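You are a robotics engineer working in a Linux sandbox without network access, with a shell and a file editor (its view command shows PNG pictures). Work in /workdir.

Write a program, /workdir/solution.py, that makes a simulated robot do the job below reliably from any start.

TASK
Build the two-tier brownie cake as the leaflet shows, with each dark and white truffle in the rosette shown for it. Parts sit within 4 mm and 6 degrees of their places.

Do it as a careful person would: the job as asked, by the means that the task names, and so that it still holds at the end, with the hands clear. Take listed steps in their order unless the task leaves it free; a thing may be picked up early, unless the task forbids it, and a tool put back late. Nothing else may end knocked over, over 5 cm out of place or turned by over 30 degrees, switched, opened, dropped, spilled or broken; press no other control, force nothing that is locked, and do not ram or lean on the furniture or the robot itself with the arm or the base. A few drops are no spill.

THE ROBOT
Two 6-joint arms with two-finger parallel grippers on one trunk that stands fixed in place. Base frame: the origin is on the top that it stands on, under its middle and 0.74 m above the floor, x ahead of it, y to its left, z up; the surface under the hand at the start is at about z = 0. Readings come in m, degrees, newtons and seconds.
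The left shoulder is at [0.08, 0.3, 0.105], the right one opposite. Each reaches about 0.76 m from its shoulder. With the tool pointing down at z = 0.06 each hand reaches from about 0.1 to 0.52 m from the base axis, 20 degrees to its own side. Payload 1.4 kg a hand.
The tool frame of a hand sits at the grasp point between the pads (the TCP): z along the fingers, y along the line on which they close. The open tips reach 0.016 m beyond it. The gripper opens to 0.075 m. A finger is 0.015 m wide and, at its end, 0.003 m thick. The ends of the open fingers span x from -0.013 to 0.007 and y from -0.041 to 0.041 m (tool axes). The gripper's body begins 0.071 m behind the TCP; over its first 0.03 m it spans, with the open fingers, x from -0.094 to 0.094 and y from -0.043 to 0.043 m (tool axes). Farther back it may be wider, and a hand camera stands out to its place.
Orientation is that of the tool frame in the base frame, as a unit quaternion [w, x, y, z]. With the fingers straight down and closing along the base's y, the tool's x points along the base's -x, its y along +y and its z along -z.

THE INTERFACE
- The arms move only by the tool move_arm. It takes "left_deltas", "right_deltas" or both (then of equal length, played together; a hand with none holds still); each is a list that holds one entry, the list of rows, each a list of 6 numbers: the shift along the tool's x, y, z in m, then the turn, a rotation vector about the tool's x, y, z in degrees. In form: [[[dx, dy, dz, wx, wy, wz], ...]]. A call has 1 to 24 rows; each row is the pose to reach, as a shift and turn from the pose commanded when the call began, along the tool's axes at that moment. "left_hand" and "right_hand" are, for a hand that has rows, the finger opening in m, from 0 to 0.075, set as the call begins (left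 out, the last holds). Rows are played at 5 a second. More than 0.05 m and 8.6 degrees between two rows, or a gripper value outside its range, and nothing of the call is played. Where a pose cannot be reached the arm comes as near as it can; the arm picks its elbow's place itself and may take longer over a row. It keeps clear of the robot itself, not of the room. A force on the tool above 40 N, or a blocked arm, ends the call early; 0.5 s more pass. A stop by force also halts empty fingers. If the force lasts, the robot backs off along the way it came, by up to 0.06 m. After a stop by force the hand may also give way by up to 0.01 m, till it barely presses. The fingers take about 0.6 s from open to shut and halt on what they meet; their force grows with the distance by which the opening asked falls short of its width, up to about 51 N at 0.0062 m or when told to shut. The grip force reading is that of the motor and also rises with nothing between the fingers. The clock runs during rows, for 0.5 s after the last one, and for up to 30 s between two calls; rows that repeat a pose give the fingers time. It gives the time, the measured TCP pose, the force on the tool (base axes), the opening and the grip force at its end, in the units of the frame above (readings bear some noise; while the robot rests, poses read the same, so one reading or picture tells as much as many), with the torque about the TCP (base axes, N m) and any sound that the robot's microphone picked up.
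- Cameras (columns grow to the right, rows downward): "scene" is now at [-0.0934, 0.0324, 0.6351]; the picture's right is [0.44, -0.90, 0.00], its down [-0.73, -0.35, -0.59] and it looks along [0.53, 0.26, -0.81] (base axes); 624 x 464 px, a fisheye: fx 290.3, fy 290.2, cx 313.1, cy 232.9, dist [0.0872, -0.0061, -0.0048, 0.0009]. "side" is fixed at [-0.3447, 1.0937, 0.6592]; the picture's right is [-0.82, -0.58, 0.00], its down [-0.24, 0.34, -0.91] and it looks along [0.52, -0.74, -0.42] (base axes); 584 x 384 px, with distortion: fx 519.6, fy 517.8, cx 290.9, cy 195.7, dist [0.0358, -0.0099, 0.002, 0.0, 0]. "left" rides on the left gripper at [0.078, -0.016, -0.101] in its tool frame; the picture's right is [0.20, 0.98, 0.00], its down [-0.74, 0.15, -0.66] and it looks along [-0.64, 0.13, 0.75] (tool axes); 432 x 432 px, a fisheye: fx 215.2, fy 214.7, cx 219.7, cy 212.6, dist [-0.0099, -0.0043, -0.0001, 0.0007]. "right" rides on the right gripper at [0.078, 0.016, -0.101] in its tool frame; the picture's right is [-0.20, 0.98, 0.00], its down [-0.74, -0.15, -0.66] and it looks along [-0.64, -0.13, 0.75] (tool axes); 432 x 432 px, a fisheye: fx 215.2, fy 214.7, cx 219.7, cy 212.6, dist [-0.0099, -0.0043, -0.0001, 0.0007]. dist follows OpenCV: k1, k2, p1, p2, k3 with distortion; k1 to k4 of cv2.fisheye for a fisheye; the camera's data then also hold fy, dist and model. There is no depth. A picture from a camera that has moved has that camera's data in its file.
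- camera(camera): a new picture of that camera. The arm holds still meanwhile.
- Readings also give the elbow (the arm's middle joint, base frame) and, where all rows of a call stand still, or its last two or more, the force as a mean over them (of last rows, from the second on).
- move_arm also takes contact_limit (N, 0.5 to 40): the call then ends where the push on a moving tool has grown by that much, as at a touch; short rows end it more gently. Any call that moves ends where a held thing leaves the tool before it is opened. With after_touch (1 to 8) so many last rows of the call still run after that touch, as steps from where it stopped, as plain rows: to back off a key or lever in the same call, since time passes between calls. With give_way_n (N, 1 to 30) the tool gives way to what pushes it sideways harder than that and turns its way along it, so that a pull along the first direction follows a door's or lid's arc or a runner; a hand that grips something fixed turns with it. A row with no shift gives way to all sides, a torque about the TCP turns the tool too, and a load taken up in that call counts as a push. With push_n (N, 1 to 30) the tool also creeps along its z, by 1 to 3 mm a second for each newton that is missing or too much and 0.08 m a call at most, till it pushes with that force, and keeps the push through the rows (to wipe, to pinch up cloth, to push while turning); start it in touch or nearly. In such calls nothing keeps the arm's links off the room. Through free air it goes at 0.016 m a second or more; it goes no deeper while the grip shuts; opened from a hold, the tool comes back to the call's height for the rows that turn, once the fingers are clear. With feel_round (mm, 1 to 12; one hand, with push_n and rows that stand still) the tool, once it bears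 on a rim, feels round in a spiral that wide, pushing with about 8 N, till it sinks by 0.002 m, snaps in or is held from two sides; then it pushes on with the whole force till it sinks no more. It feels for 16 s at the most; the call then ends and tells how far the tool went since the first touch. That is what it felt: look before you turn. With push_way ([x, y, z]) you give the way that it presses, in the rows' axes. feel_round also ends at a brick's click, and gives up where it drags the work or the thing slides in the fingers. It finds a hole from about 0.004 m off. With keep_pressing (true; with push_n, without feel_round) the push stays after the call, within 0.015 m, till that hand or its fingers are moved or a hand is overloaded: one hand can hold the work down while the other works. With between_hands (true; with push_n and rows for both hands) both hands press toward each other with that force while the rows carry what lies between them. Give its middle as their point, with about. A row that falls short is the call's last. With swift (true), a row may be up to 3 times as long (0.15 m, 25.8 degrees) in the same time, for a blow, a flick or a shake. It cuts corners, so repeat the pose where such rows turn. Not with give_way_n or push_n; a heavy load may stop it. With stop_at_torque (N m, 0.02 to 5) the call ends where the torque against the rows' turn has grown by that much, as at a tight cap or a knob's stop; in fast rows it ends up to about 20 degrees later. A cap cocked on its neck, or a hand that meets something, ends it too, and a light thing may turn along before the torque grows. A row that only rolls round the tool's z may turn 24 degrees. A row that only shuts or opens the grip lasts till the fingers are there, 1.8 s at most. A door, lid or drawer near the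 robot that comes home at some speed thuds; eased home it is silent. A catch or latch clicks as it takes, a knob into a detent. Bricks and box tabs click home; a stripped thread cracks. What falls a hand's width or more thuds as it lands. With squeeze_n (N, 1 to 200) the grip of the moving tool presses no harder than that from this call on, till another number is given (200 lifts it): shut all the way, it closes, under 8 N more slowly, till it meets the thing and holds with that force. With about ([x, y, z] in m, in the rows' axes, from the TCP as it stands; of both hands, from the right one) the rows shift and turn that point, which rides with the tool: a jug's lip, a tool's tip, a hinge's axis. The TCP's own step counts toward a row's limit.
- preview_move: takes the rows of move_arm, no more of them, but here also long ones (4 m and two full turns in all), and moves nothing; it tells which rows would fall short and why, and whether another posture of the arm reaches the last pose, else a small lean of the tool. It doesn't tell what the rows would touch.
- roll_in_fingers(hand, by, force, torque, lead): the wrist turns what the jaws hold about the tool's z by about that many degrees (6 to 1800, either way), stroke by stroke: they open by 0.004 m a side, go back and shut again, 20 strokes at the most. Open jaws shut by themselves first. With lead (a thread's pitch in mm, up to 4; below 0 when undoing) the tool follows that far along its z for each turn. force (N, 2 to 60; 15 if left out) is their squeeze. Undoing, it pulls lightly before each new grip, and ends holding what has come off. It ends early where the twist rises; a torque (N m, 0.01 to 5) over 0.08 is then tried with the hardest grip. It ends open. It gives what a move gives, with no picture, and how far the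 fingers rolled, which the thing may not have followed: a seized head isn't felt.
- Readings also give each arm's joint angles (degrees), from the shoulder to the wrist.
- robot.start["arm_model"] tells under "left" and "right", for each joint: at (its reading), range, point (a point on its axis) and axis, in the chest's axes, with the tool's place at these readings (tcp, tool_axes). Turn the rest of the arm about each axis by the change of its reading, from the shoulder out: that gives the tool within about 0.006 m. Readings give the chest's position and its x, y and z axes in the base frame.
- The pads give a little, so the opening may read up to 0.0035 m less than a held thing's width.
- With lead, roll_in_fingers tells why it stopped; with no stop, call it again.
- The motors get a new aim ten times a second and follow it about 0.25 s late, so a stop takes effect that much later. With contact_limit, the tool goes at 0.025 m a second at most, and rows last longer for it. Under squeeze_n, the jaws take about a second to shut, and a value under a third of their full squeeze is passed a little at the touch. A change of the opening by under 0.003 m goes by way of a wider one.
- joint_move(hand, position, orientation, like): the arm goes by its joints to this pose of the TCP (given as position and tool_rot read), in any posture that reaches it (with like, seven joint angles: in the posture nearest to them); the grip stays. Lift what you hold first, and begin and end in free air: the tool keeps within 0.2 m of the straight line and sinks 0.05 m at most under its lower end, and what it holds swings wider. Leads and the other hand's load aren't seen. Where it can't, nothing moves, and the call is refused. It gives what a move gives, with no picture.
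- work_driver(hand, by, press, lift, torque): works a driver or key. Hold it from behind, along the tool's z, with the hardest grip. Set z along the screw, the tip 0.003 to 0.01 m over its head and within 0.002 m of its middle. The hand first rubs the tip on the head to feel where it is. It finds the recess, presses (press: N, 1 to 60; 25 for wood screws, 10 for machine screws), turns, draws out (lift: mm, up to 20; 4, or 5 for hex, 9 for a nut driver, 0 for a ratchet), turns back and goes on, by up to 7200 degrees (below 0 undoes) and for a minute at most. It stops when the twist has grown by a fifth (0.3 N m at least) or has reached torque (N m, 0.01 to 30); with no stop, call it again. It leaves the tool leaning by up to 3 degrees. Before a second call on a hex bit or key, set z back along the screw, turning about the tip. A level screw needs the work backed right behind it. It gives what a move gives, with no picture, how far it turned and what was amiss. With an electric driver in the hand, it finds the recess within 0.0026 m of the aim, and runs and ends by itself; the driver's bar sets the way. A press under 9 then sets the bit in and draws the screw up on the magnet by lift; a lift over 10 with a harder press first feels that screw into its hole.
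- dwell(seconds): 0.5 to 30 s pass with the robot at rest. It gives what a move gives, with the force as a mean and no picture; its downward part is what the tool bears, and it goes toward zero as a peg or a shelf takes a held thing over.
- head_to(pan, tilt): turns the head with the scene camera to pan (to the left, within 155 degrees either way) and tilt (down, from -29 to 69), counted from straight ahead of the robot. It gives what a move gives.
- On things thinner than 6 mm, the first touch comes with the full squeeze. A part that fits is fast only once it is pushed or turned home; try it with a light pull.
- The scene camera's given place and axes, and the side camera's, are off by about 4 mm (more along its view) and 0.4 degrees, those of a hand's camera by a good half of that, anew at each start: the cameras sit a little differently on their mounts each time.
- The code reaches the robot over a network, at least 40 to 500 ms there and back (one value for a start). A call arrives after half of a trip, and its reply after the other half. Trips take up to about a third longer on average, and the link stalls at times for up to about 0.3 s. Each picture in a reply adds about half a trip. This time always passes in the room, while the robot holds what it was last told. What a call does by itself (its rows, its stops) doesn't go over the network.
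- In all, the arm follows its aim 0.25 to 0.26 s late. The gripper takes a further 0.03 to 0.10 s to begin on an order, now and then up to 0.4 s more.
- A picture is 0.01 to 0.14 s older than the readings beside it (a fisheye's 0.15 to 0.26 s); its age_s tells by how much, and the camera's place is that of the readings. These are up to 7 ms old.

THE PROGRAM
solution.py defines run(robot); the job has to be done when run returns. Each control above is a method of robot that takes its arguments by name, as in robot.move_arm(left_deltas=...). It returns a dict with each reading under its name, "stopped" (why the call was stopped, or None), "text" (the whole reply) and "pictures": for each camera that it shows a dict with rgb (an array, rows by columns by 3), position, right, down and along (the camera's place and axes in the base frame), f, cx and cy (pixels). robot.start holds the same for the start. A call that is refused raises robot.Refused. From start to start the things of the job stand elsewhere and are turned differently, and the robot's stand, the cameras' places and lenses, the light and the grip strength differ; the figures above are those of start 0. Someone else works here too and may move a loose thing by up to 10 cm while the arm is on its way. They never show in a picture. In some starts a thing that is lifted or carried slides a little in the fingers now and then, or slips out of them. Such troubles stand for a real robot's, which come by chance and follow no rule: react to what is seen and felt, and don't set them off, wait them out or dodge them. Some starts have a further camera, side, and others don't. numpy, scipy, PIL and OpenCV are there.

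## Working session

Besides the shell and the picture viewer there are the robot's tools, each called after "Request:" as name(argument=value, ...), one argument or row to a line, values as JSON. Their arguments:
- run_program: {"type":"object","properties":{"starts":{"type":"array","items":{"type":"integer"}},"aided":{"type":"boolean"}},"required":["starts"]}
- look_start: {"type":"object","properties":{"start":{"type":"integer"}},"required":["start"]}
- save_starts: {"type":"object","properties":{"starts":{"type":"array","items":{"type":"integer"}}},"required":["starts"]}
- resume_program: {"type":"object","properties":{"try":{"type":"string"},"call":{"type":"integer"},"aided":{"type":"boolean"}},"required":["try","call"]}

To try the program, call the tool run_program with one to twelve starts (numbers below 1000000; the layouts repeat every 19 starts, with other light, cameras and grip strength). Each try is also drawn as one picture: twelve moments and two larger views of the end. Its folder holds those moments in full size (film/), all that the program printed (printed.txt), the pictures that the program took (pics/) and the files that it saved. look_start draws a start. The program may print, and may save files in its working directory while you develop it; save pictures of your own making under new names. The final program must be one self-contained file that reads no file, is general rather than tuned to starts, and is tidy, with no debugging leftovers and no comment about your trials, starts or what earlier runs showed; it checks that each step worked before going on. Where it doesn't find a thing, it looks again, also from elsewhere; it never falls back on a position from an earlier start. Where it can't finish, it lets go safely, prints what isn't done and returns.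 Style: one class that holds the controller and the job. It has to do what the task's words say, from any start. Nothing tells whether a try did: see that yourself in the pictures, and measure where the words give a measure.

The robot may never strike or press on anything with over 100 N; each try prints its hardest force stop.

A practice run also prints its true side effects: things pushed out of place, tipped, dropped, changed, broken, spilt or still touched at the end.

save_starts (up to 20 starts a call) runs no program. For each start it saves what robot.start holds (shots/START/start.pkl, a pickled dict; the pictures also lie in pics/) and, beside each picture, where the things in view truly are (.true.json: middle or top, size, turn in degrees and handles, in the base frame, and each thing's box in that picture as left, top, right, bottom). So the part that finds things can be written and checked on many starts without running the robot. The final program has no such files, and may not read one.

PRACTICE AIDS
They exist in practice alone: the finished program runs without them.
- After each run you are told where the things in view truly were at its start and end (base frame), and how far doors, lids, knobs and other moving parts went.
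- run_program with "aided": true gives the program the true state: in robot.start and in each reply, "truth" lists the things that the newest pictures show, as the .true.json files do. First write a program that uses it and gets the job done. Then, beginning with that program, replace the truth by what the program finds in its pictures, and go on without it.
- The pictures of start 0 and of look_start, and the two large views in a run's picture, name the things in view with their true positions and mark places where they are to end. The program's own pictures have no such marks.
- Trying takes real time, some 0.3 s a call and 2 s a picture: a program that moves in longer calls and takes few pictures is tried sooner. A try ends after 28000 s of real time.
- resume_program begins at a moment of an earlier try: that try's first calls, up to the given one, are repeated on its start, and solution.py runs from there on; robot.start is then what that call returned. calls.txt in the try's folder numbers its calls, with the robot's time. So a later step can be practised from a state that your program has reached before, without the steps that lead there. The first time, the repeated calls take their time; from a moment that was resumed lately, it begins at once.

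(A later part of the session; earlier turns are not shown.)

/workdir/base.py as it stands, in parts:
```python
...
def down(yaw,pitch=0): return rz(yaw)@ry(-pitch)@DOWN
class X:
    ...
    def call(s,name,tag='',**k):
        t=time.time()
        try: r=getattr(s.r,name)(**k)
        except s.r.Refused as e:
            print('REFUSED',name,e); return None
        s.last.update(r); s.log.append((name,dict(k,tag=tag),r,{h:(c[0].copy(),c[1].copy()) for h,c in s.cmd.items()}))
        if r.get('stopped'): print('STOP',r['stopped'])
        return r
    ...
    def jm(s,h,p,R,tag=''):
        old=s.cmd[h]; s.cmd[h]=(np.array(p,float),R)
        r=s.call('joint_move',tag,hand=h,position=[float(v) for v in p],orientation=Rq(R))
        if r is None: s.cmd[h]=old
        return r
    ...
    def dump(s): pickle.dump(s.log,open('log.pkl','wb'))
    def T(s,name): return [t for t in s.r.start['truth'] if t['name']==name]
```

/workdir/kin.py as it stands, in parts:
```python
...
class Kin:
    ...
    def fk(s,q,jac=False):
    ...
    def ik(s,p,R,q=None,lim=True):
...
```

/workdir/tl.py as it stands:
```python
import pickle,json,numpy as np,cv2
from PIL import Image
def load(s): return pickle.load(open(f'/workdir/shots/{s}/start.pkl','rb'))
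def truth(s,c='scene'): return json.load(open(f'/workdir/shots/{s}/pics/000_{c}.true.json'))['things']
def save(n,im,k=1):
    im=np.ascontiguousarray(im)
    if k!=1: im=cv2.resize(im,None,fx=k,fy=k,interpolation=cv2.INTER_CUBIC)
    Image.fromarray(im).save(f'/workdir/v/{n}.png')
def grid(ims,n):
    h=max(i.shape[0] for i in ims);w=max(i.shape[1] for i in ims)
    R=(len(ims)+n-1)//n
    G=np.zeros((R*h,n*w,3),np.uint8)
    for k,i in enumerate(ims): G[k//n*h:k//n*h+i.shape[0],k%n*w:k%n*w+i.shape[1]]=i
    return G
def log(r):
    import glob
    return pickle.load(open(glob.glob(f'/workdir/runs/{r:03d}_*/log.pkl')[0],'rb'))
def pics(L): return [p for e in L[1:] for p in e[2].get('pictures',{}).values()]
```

View /workdir/v/a.png

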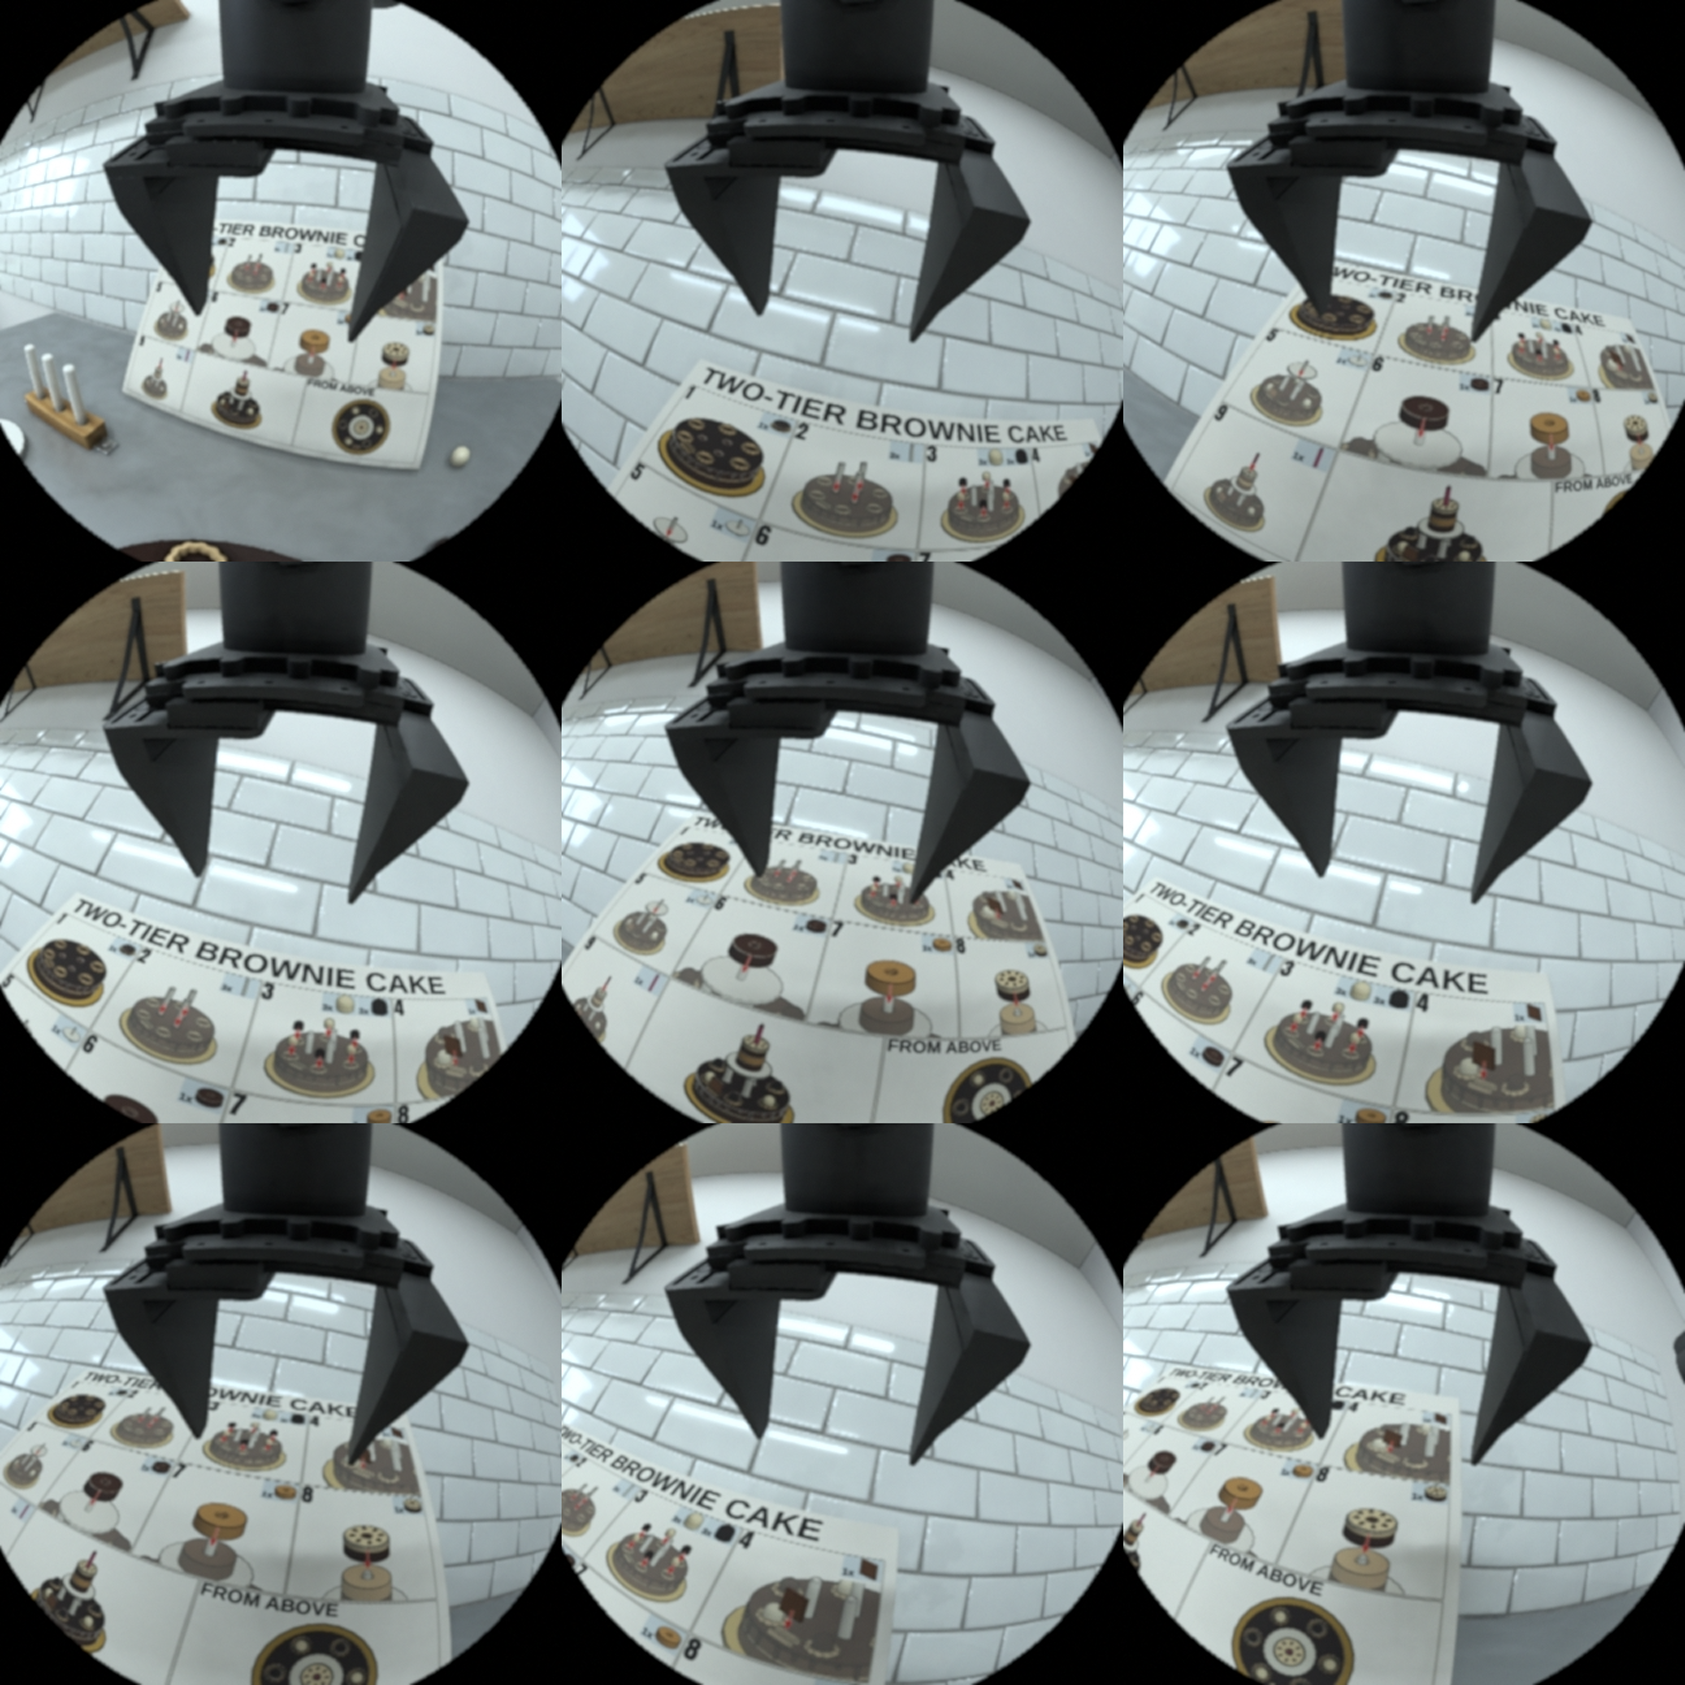

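View /workdir/v/b.png

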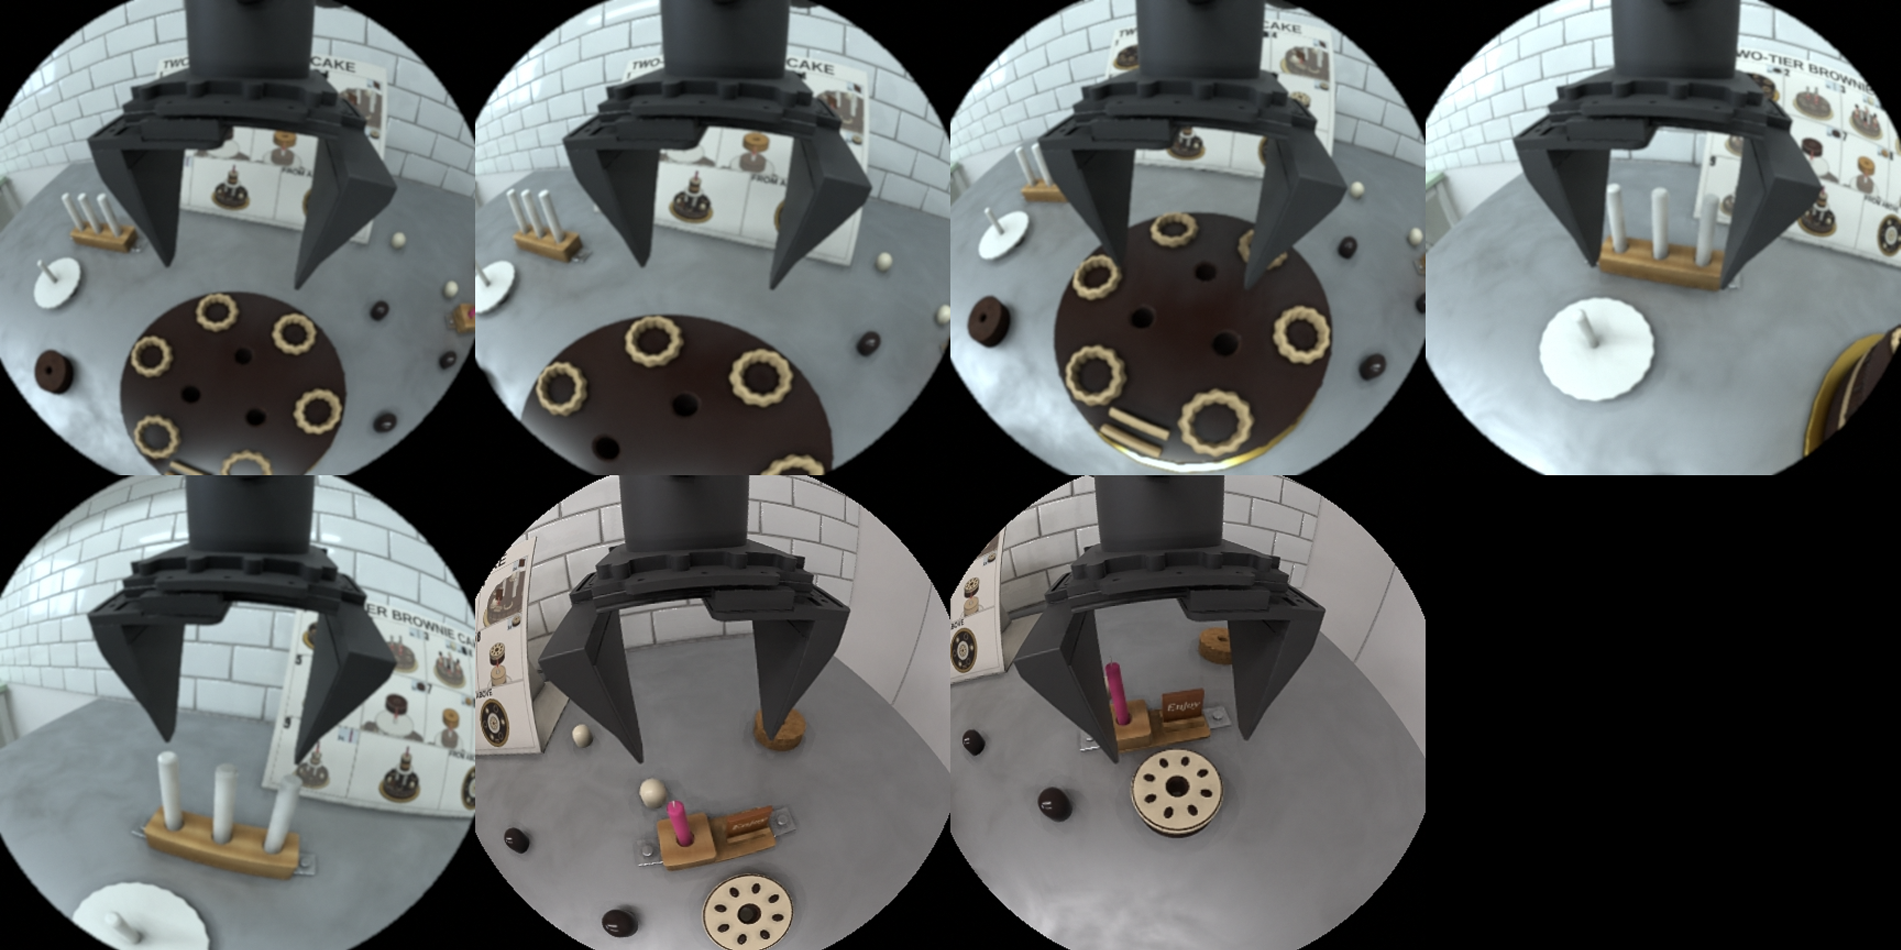

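```bash
cd /workdir; cat > cam.py <<'E'
import numpy as np, cv2
def proj(p,X,R=None,t=None):
    R=np.array([p['right'],p['down'],p['along']]) if R is None else R
    t=p['position'] if t is None else t
    c=(np.asarray(X)-t)@R.T; r=np.hypot(c[...,0],c[...,1])+1e-12; th=np.arctan2(r,c[...,2]); k=p['dist']; t2=th*th
    d=th*(1+t2*(k[0]+t2*(k[1]+t2*(k[2]+t2*k[3]))))/r
    return np.stack([p['cx']+p['f']*d*c[...,0],p['cy']+p['fy']*d*c[...,1]],-1)
def ray(p,uv):
    uv=np.asarray(uv,float); x=(uv[...,0]-p['cx'])/p['f']; y=(uv[...,1]-p['cy'])/p['fy']; d=np.hypot(x,y)+1e-12; th=d.copy(); k=p['dist']
    for i in range(8):
        t2=th*th; th=d/(1+t2*(k[0]+t2*(k[1]+t2*(k[2]+t2*k[3]))))
    c=np.stack([np.sin(th)*x/d,np.sin(th)*y/d,np.cos(th)],-1)
    return c@np.array([p['right'],p['down'],p['along']])
def warp(p,X,**k):
    uv=proj(p,X,**k).astype(np.float32); return cv2.remap(p['rgb'],uv[...,0],uv[...,1],cv2.INTER_CUBIC)
def pin(p,uv,fov=30,n=500):
    a=ray(p,uv); r=np.cross(a,[0,0,1]); r/=np.linalg.norm(r); d=np.cross(a,r)
    g=np.linspace(-1,1,n)*np.tan(np.radians(fov/2))
    return warp(p,p['position']+a+g[None,:,None]*r+g[:,None,None]*d)
E
python3 -c "
from tl import *; from cam import *
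P=pics(log(4))
def f(k,x,y,fov): return pin(P[k],(431-(x/1.3-k%3*432),431-(y/1.3-k//3*432)),fov,600)
save('a',grid([f(0,360,425,22),f(8,1292,1645,36),f(7,815,1610,45),f(5,1320,1040,40),f(4,740,1070,45),f(1,715,455,38)],3))
from scipy.optimize import least_squares
"
```

```text
(no output)
```

View /workdir/v/a.png

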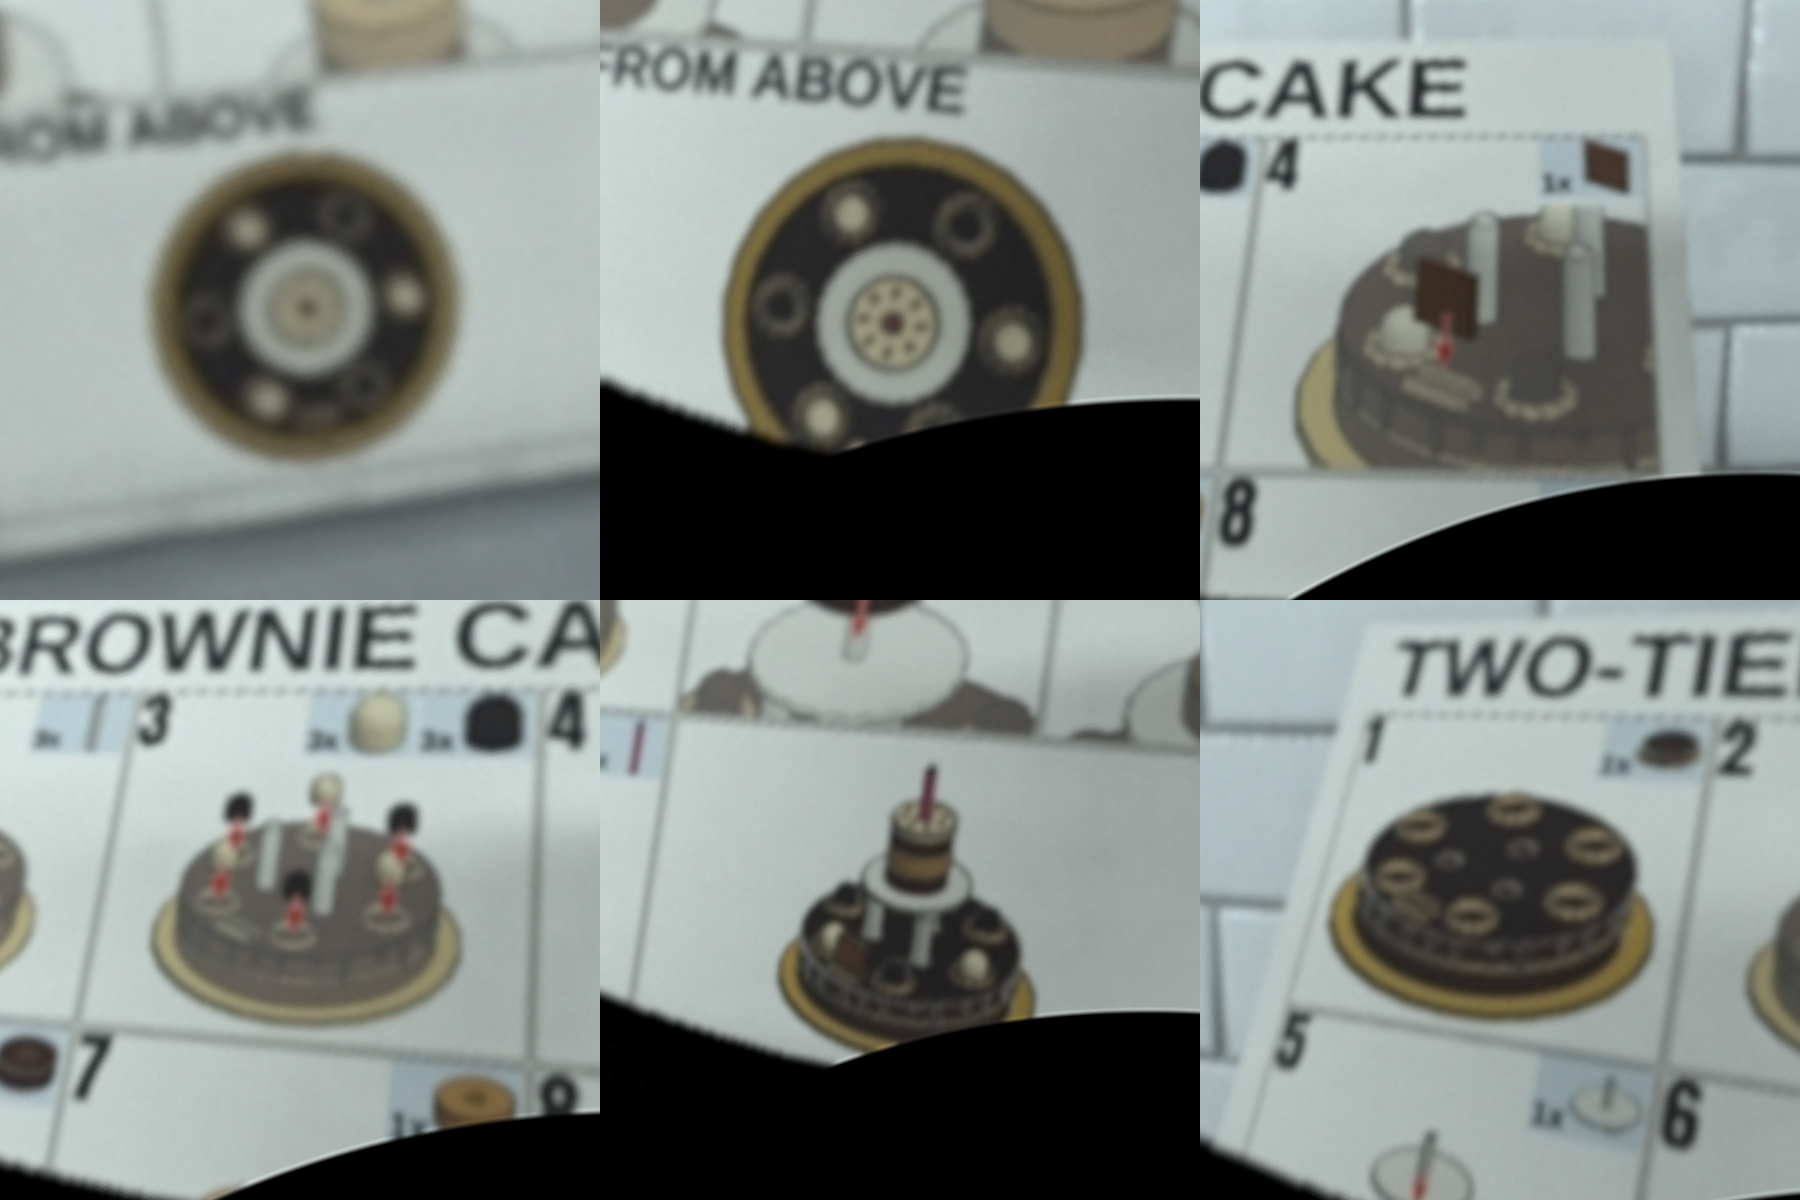

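```bash
cd /workdir; python3 -c "
from tl import *; from cam import *
def tri(obs):
    A=np.zeros((3,3));b=np.zeros(3)
    for p,uv in obs:
        a=ray(p,uv);M=np.eye(3)-np.outer(a,a);A+=M;b+=M@p['position']
    return np.linalg.solve(A,b)
X=tri([(load(0)['pictures']['scene'],(400,189)),(pics(log(4))[0],(431-360/1.3,431-425/1.3))]); print(X)
ims=[];im2=[]
for s in range(19):
    p=load(s)['pictures']['scene']; T=truth(s)
    c=[t for c in ('scene','side','right') for t in truth(s,c) if t['name']=='pink candle'][0]['centre']
    Y=X+np.array([c[0]-0.385,c[1]+0.195,0])
    ims.append(pin(p,proj(p,Y),9,260)); im2.append(pin(p,proj(p,Y+[0.03,0.12,0.09]),32,380))
save('a',grid(ims,7)); save('b',grid(im2,5))
"
```

```text
[0.50828469 0.05963462 0.08031667]
```

View /workdir/v/a.png

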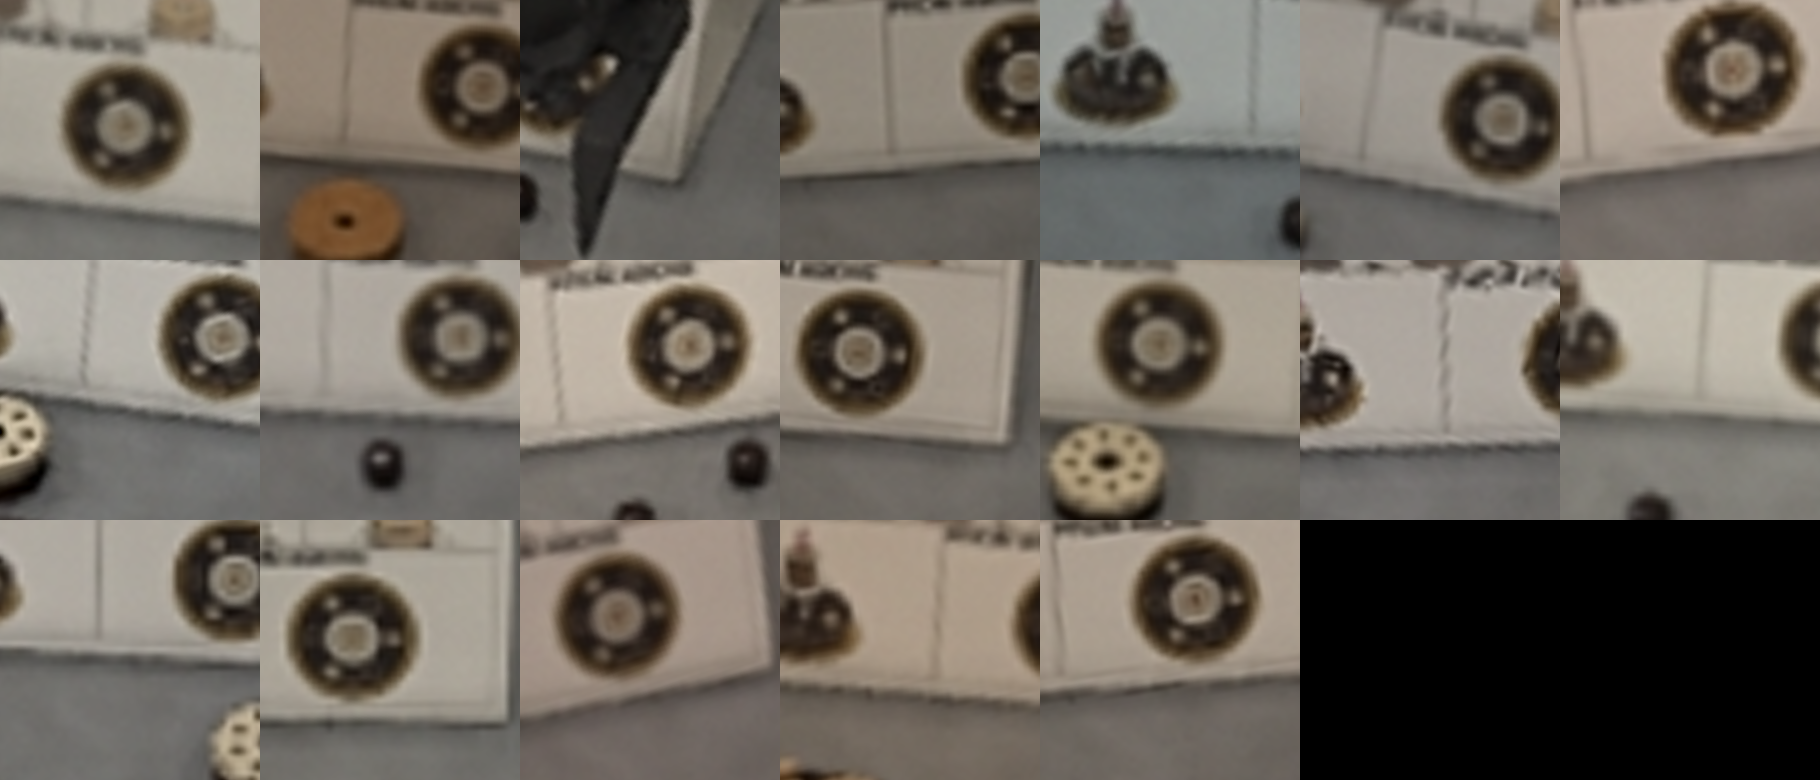

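View /workdir/v/b.png

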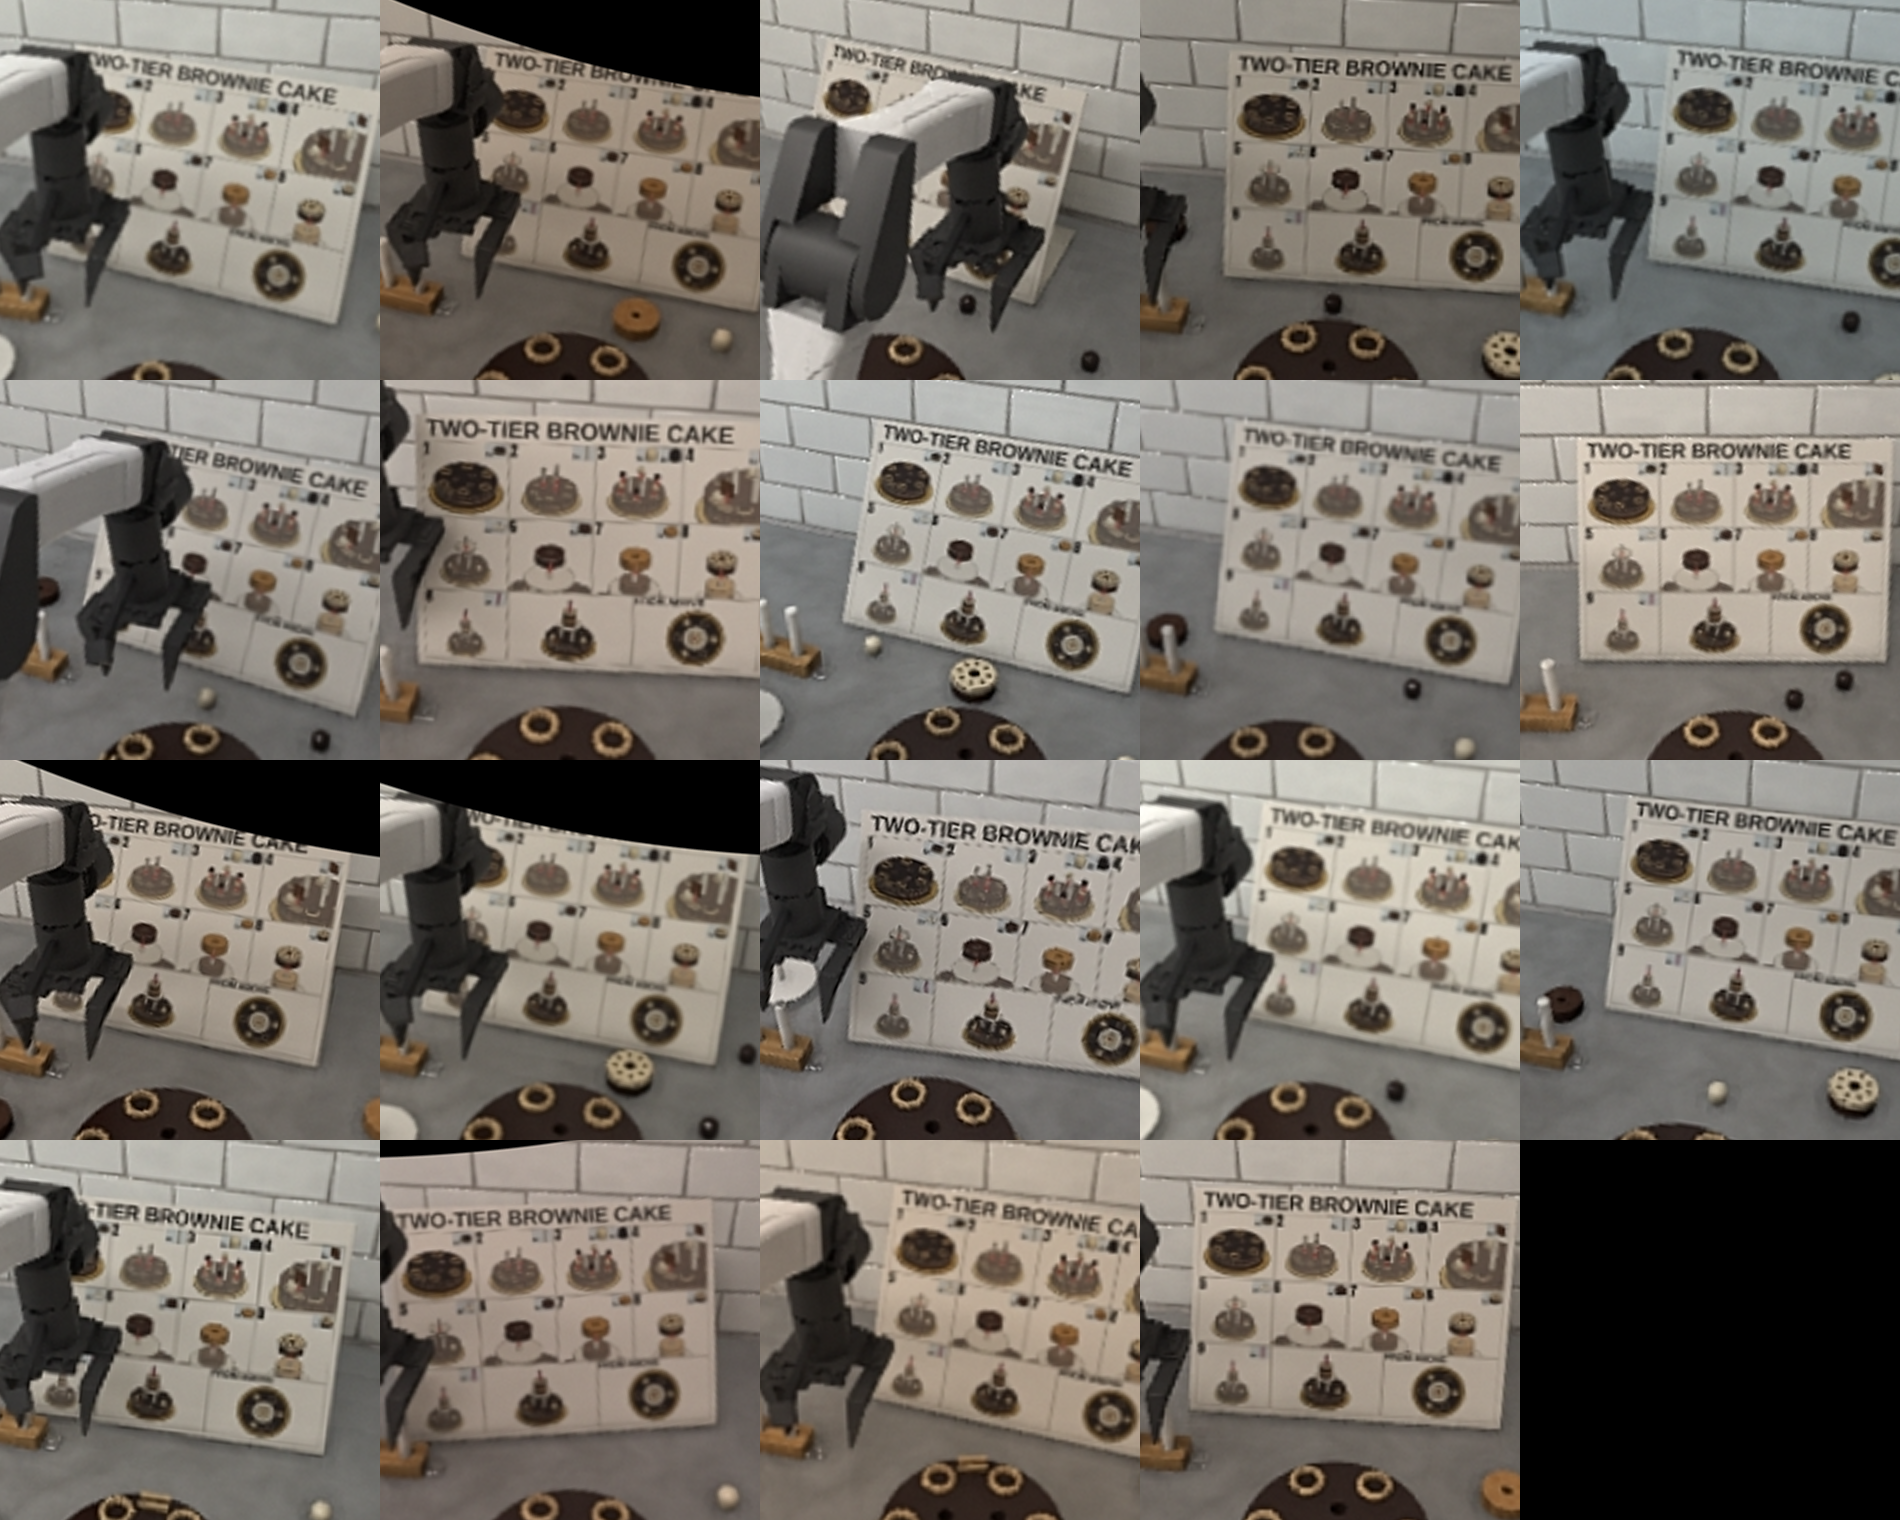

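```bash
cd /workdir; sed -n '2,$p' kin.py > kin_body.py; cat > e2.py <<'E'
class Y(X):
    def __init__(s,robot):
        super().__init__(robot)
        s.K={h:Kin(robot.start['arm_model'][h],np.array([0,0,0.105])) for h in('left','right')}; s.qc={}
    def q(s,h): return np.array(s.last[h+'_joint angles'])[s.K[h].k]
    def init(s,h):
        q=s.q(h); q[1]-=8; q[3]-=12; s.jm(h,*s.K[h].fk(q)); s.qc[h]=q
    def jgo(s,h,q,hold=1,rate=5,tag='',**k):
        K=s.K[h]; q0=s.qc[h]; n=int(max(1,np.ceil(np.abs(q-q0).max()/rate)))
        while True:
            P=[K.fk(q0+(q-q0)*i/n) for i in range(n+1)]
            if all(np.linalg.norm(a[0]-b[0])<0.045 and np.degrees(np.linalg.norm(cv2.Rodrigues(a[1].T@b[1])[0]))<8.3 for a,b in zip(P,P[1:])): break
            n+=1
        P=P[1:]+P[-1:]*hold
        for i in range(0,len(P),24):
            p0,R0=s.cmd[h]
            rows=[[float(v) for v in np.r_[R0.T@(p-p0),Rot.from_matrix(R0.T@R).as_rotvec(degrees=True)]] for p,R in P[i:i+24]]
            s.cmd[h]=P[i:i+24][-1]; r=s.call('move_arm',tag,**{h+'_deltas':[rows]},**k)
        s.qc[h]=q.copy(); s.log[-1][1]['qc']=q.copy(); s.log[-1][1]['h']=h
        return r
    def cam(s,c,tag=''): return s.call('camera',tag,camera=c)
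    def pq(s,h,p,yaw,pitch):
        K=s.K[h]; b=K.pt[0]; az=np.degrees(np.arctan2(p[1]-b[1],p[0]-b[0]))
        q0=K.at.copy(); q0[0]=az*K.ax[0][2]; q0[5]=0
        q,e=K.ik(np.array(p,float),down(yaw,pitch),q0)
        return q if e<1e-3 and (q>K.rng[:,0]+3).all() and (q<K.rng[:,1]-3).all() else None
E
cat > e3.py <<'E'
def run(robot):
    x=Y(robot); rng=np.random.default_rng(int(robot.start['left_position'][2]*1e4))
    c=np.array(x.T('glazed brownie cake')[0]['centre'])
    for h in('left','right'): x.init(h)
    x.call('head_to',pan=0,tilt=58)
    for h in('left','right'):
        o='right' if h=='left' else 'left'; sg=1 if o=='left' else -1
        x.jgo(o,x.pq(o,[0.3,sg*0.5,0.2],sg*40,25))
        x.cam('scene')
        b=x.K[h].pt[0]; az=np.degrees(np.arctan2(c[1]-b[1],c[0]-b[0])); n=0
        for it in range(20000):
            p=c+[rng.uniform(-.13,.1),rng.uniform(-.13,.13),0]; p[2]=rng.uniform(0.125,0.24)
            yaw=az+rng.uniform(-85,85); pitch=rng.uniform(-5,50); R=down(yaw,pitch)
            cam=p+R@[0.078,0,-0.101]; v=R.T@(c+[0,0,0.025]-cam); v/=np.linalg.norm(v)
            if cam[2]<0.17 or v@[-0.80,0,0.6]<np.cos(np.radians(20)): continue
            q=x.pq(h,p,yaw,pitch)
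            if q is None: continue
            ok=True
            for t in np.linspace(0,1,10):
                a,B=x.K[h].fk(x.qc[h]+(q-x.qc[h])*t); ok&=a[2]>0.118
            if not ok: continue
            x.jgo(h,q,hold=2,tag='pose'); x.cam(h); n+=1
            if n==24: break
        q=x.pq(h,c+[-0.02,0.02*-sg,0.15],az,30 if h=='right' else 15)
        if q is None: q=x.qc[h]
        x.jgo(h,q,hold=2,tag='pose'); x.cam(h)
        if h=='left':
          for j in range(6):
            for d in (4,0,-4,0):
                x.jgo(h,q+d*np.eye(6)[j]*(1 if j<3 else 2),hold=2,tag=f'play{j}')
                if d==0: x.cam(h)
    x.dump()
E
cat base.py kin_body.py e2.py e3.py > solution.py
```

```text
(no output)
```

Request:
run_program(
  starts=[3,9,16],
  aided=true,
)

```text
start 3: the program ran to its end; ended at 195 s after 145 calls; force stops 0; side effects: none; picture: runs/005_start3/film.png
truly, at the start (base frame, m): glazed brownie cake middle [0.343, 0.054, 0.031], turned -90.0 degrees; cake pillar middle [0.46, 0.36, 0.052], turned -90.0 degrees; cake pillar middle [0.46, 0.315, 0.052], turned -90.0 degrees; cake pillar middle [0.46, 0.27, 0.052], turned -90.0 degrees; tier plate middle [0.243, 0.294, 0.031], turned -145.0 degrees; brownie layer middle [0.627, 0.328, 0.01], turned 7.0 degrees; coffee sponge layer middle [0.553, -0.314, 0.01], turned -5.0 degrees; iced top layer middle [0.443, -0.149, 0.013], turned 117.0 degrees; pink candle middle [0.385, -0.295, 0.039], turned -90.0 degrees; chocolate plaque middle [0.385, -0.344, 0.022], turned -90.0 degrees; dark truffle middle [0.507, 0.066, 0.011], turned -177.0 degrees; white truffle middle [0.176, -0.249, 0.011], turned 91.0 degrees; dark truffle middle [0.298, -0.341, 0.011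], turned -20.0 degrees; white truffle middle [0.432, -0.247, 0.011], turned 96.0 degrees; dark truffle middle [0.255, -0.38, 0.011], turned 0.0 degrees; white truffle middle [0.189, -0.127, 0.011], turned -83.0 degrees
truly, at the end (base frame, m): glazed brownie cake middle [0.343, 0.054, 0.031], turned -90.0 degrees; cake pillar middle [0.46, 0.36, 0.052], turned -90.0 degrees; cake pillar middle [0.46, 0.315, 0.052], turned -90.0 degrees; cake pillar middle [0.46, 0.27, 0.052], turned -90.0 degrees; tier plate middle [0.243, 0.294, 0.031], turned -145.0 degrees; brownie layer middle [0.627, 0.328, 0.01], turned 7.0 degrees; coffee sponge layer middle [0.553, -0.314, 0.01], turned -5.0 degrees; iced top layer middle [0.443, -0.149, 0.013], turned 117.0 degrees; pink candle middle [0.385, -0.295, 0.039], turned -90.0 degrees; chocolate plaque middle [0.385, -0.344, 0.022], turned -90.0 degrees; dark truffle middle [0.507, 0.066, 0.011], turned -177.0 degrees; white truffle middle [0.176, -0.249, 0.011], turned 91.0 degrees; dark truffle middle [0.298, -0.341, 0.011], turned -20.0 degrees; white truffle middle [0.432, -0.247, 0.011], turned 96.0 degrees; dark truffle middle [0.255, -0.38, 0.011], turned 0.0 degrees; white truffle middle [0.189, -0.127, 0.011], turned -83.0 degrees

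start 9: the program ran to its end; ended at 245 s after 147 calls; force stops 0; side effects: none; picture: runs/005_start9/film.png
truly, at the start (base frame, m): glazed brownie cake middle [0.33, -0.05, 0.031], turned -90.0 degrees; cake pillar middle [0.46, 0.26, 0.052], turned -96.0 degrees; cake pillar middle [0.46, 0.215, 0.052], turned -90.0 degrees; cake pillar middle [0.46, 0.17, 0.052], turned -90.0 degrees; tier plate middle [0.12, 0.102, 0.031], turned 114.0 degrees; brownie layer middle [0.261, 0.149, 0.01], turned -79.0 degrees; coffee sponge layer middle [0.498, -0.43, 0.01], turned -26.0 degrees; iced top layer middle [0.26, -0.449, 0.013], turned -30.0 degrees; pink candle middle [0.385, -0.395, 0.039], turned -90.0 degrees; chocolate plaque middle [0.385, -0.444, 0.022], turned -90.0 degrees; dark truffle middle [0.333, -0.326, 0.011], turned -113.0 degrees; white truffle middle [0.331, -0.257, 0.011], turned 32.0 degrees; dark truffle middle [0.522, -0.197, 0.011], turned -78.0 degrees; white truffle middle [0.467, -0.299, 0.011], turned -73.0 degrees; dark truffle middle [0.488, -0.128, 0.011], turned -72.0 degrees; white truffle middle [0.121, -0.026, 0.011], turned -58.0 degrees
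truly, at the end (base frame, m): glazed brownie cake middle [0.33, -0.05, 0.031], turned -90.0 degrees; cake pillar middle [0.46, 0.26, 0.052], turned -96.0 degrees; cake pillar middle [0.46, 0.215, 0.052], turned -90.0 degrees; cake pillar middle [0.46, 0.17, 0.052], turned -90.0 degrees; tier plate middle [0.12, 0.102, 0.031], turned 114.0 degrees; brownie layer middle [0.261, 0.149, 0.01], turned -79.0 degrees; coffee sponge layer middle [0.498, -0.43, 0.01], turned -26.0 degrees; iced top layer middle [0.26, -0.449, 0.013], turned -30.0 degrees; pink candle middle [0.385, -0.395, 0.039], turned -90.0 degrees; chocolate plaque middle [0.385, -0.444, 0.022], turned -90.0 degrees; dark truffle middle [0.333, -0.326, 0.011], turned -113.0 degrees; white truffle middle [0.331, -0.257, 0.011], turned 32.0 degrees; dark truffle middle [0.522, -0.197, 0.011], turned -78.0 degrees; white truffle middle [0.467, -0.299, 0.011], turned -73.0 degrees; dark truffle middle [0.488, -0.128, 0.011], turned -72.0 degrees; white truffle middle [0.121, -0.026, 0.011], turned -58.0 degrees

start 16: the program ran to its end; ended at 222 s after 150 calls; force stops 0; side effects: none; picture: runs/005_start16/film.png
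truly, at the start (base frame, m): glazed brownie cake middle [0.299, 0.051, 0.031], turned -90.0 degrees; cake pillar middle [0.46, 0.36, 0.052], turned -90.0 degrees; cake pillar middle [0.46, 0.315, 0.052], turned -90.0 degrees; cake pillar middle [0.46, 0.27, 0.052], turned -90.0 degrees; tier plate middle [0.282, 0.318, 0.031], turned 11.0 degrees; brownie layer middle [0.229, 0.482, 0.01], turned 6.0 degrees; coffee sponge layer middle [0.532, -0.311, 0.01], turned -95.0 degrees; iced top layer middle [0.312, -0.156, 0.013], turned 73.0 degrees; pink candle middle [0.385, -0.295, 0.039], turned -90.0 degrees; chocolate plaque middle [0.385, -0.344, 0.022], turned -90.0 degrees; dark truffle middle [0.386, -0.153, 0.011], turned 76.0 degrees; white truffle middle [0.312, -0.486, 0.011], turned 81.0 degrees; dark truffle middle [0.057, -0.115, 0.011], turned 10.0 degrees; white truffle middle [0.13, -0.059, 0.011], turned 70.0 degrees; dark truffle middle [0.185, -0.275, 0.011], turned -58.0 degrees; white truffle middle [0.44, -0.123, 0.011], turned 167.0 degrees
truly, at the end (base frame, m): glazed brownie cake middle [0.299, 0.051, 0.031], turned -90.0 degrees; cake pillar middle [0.46, 0.36, 0.052], turned -90.0 degrees; cake pillar middle [0.46, 0.315, 0.052], turned -90.0 degrees; cake pillar middle [0.46, 0.27, 0.052], turned -90.0 degrees; tier plate middle [0.282, 0.318, 0.031], turned 11.0 degrees; brownie layer middle [0.229, 0.482, 0.01], turned 6.0 degrees; coffee sponge layer middle [0.532, -0.311, 0.01], turned -95.0 degrees; iced top layer middle [0.312, -0.156, 0.013], turned 73.0 degrees; pink candle middle [0.385, -0.295, 0.039], turned -90.0 degrees; chocolate plaque middle [0.385, -0.344, 0.022], turned -90.0 degrees; dark truffle middle [0.386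, -0.153, 0.011], turned 76.0 degrees; white truffle middle [0.312, -0.486, 0.011], turned 81.0 degrees; dark truffle middle [0.057, -0.115, 0.011], turned 10.0 degrees; white truffle middle [0.13, -0.059, 0.011], turned 70.0 degrees; dark truffle middle [0.185, -0.275, 0.011], turned -58.0 degrees; white truffle middle [0.44, -0.123, 0.011], turned 167.0 degrees
```

```bash
cd /workdir; ls -la --time-style=full-iso runs/
```

```text
total 32
drwxr-xr-x 8 agent agent 4096 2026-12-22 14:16:12.853812516 +0000 .
drwxr-xr-x 7 agent agent 4096 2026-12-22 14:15:54.881811758 +0000 ..
drwxr-xr-x 4 agent agent 4096 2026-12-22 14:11:09.097799704 +0000 002_start0
drwxr-xr-x 4 agent agent 4096 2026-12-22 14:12:12.193802365 +0000 003_start0
drwxr-xr-x 4 agent agent 4096 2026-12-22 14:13:49.501806470 +0000 004_start0
drwxr-xr-x 4 agent agent 4096 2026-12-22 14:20:00.717822127 +0000 005_start16
drwxr-xr-x 4 agent agent 4096 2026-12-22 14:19:45.209821473 +0000 005_start3
drwxr-xr-x 4 agent agent 4096 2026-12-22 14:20:20.205822949 +0000 005_start9
```

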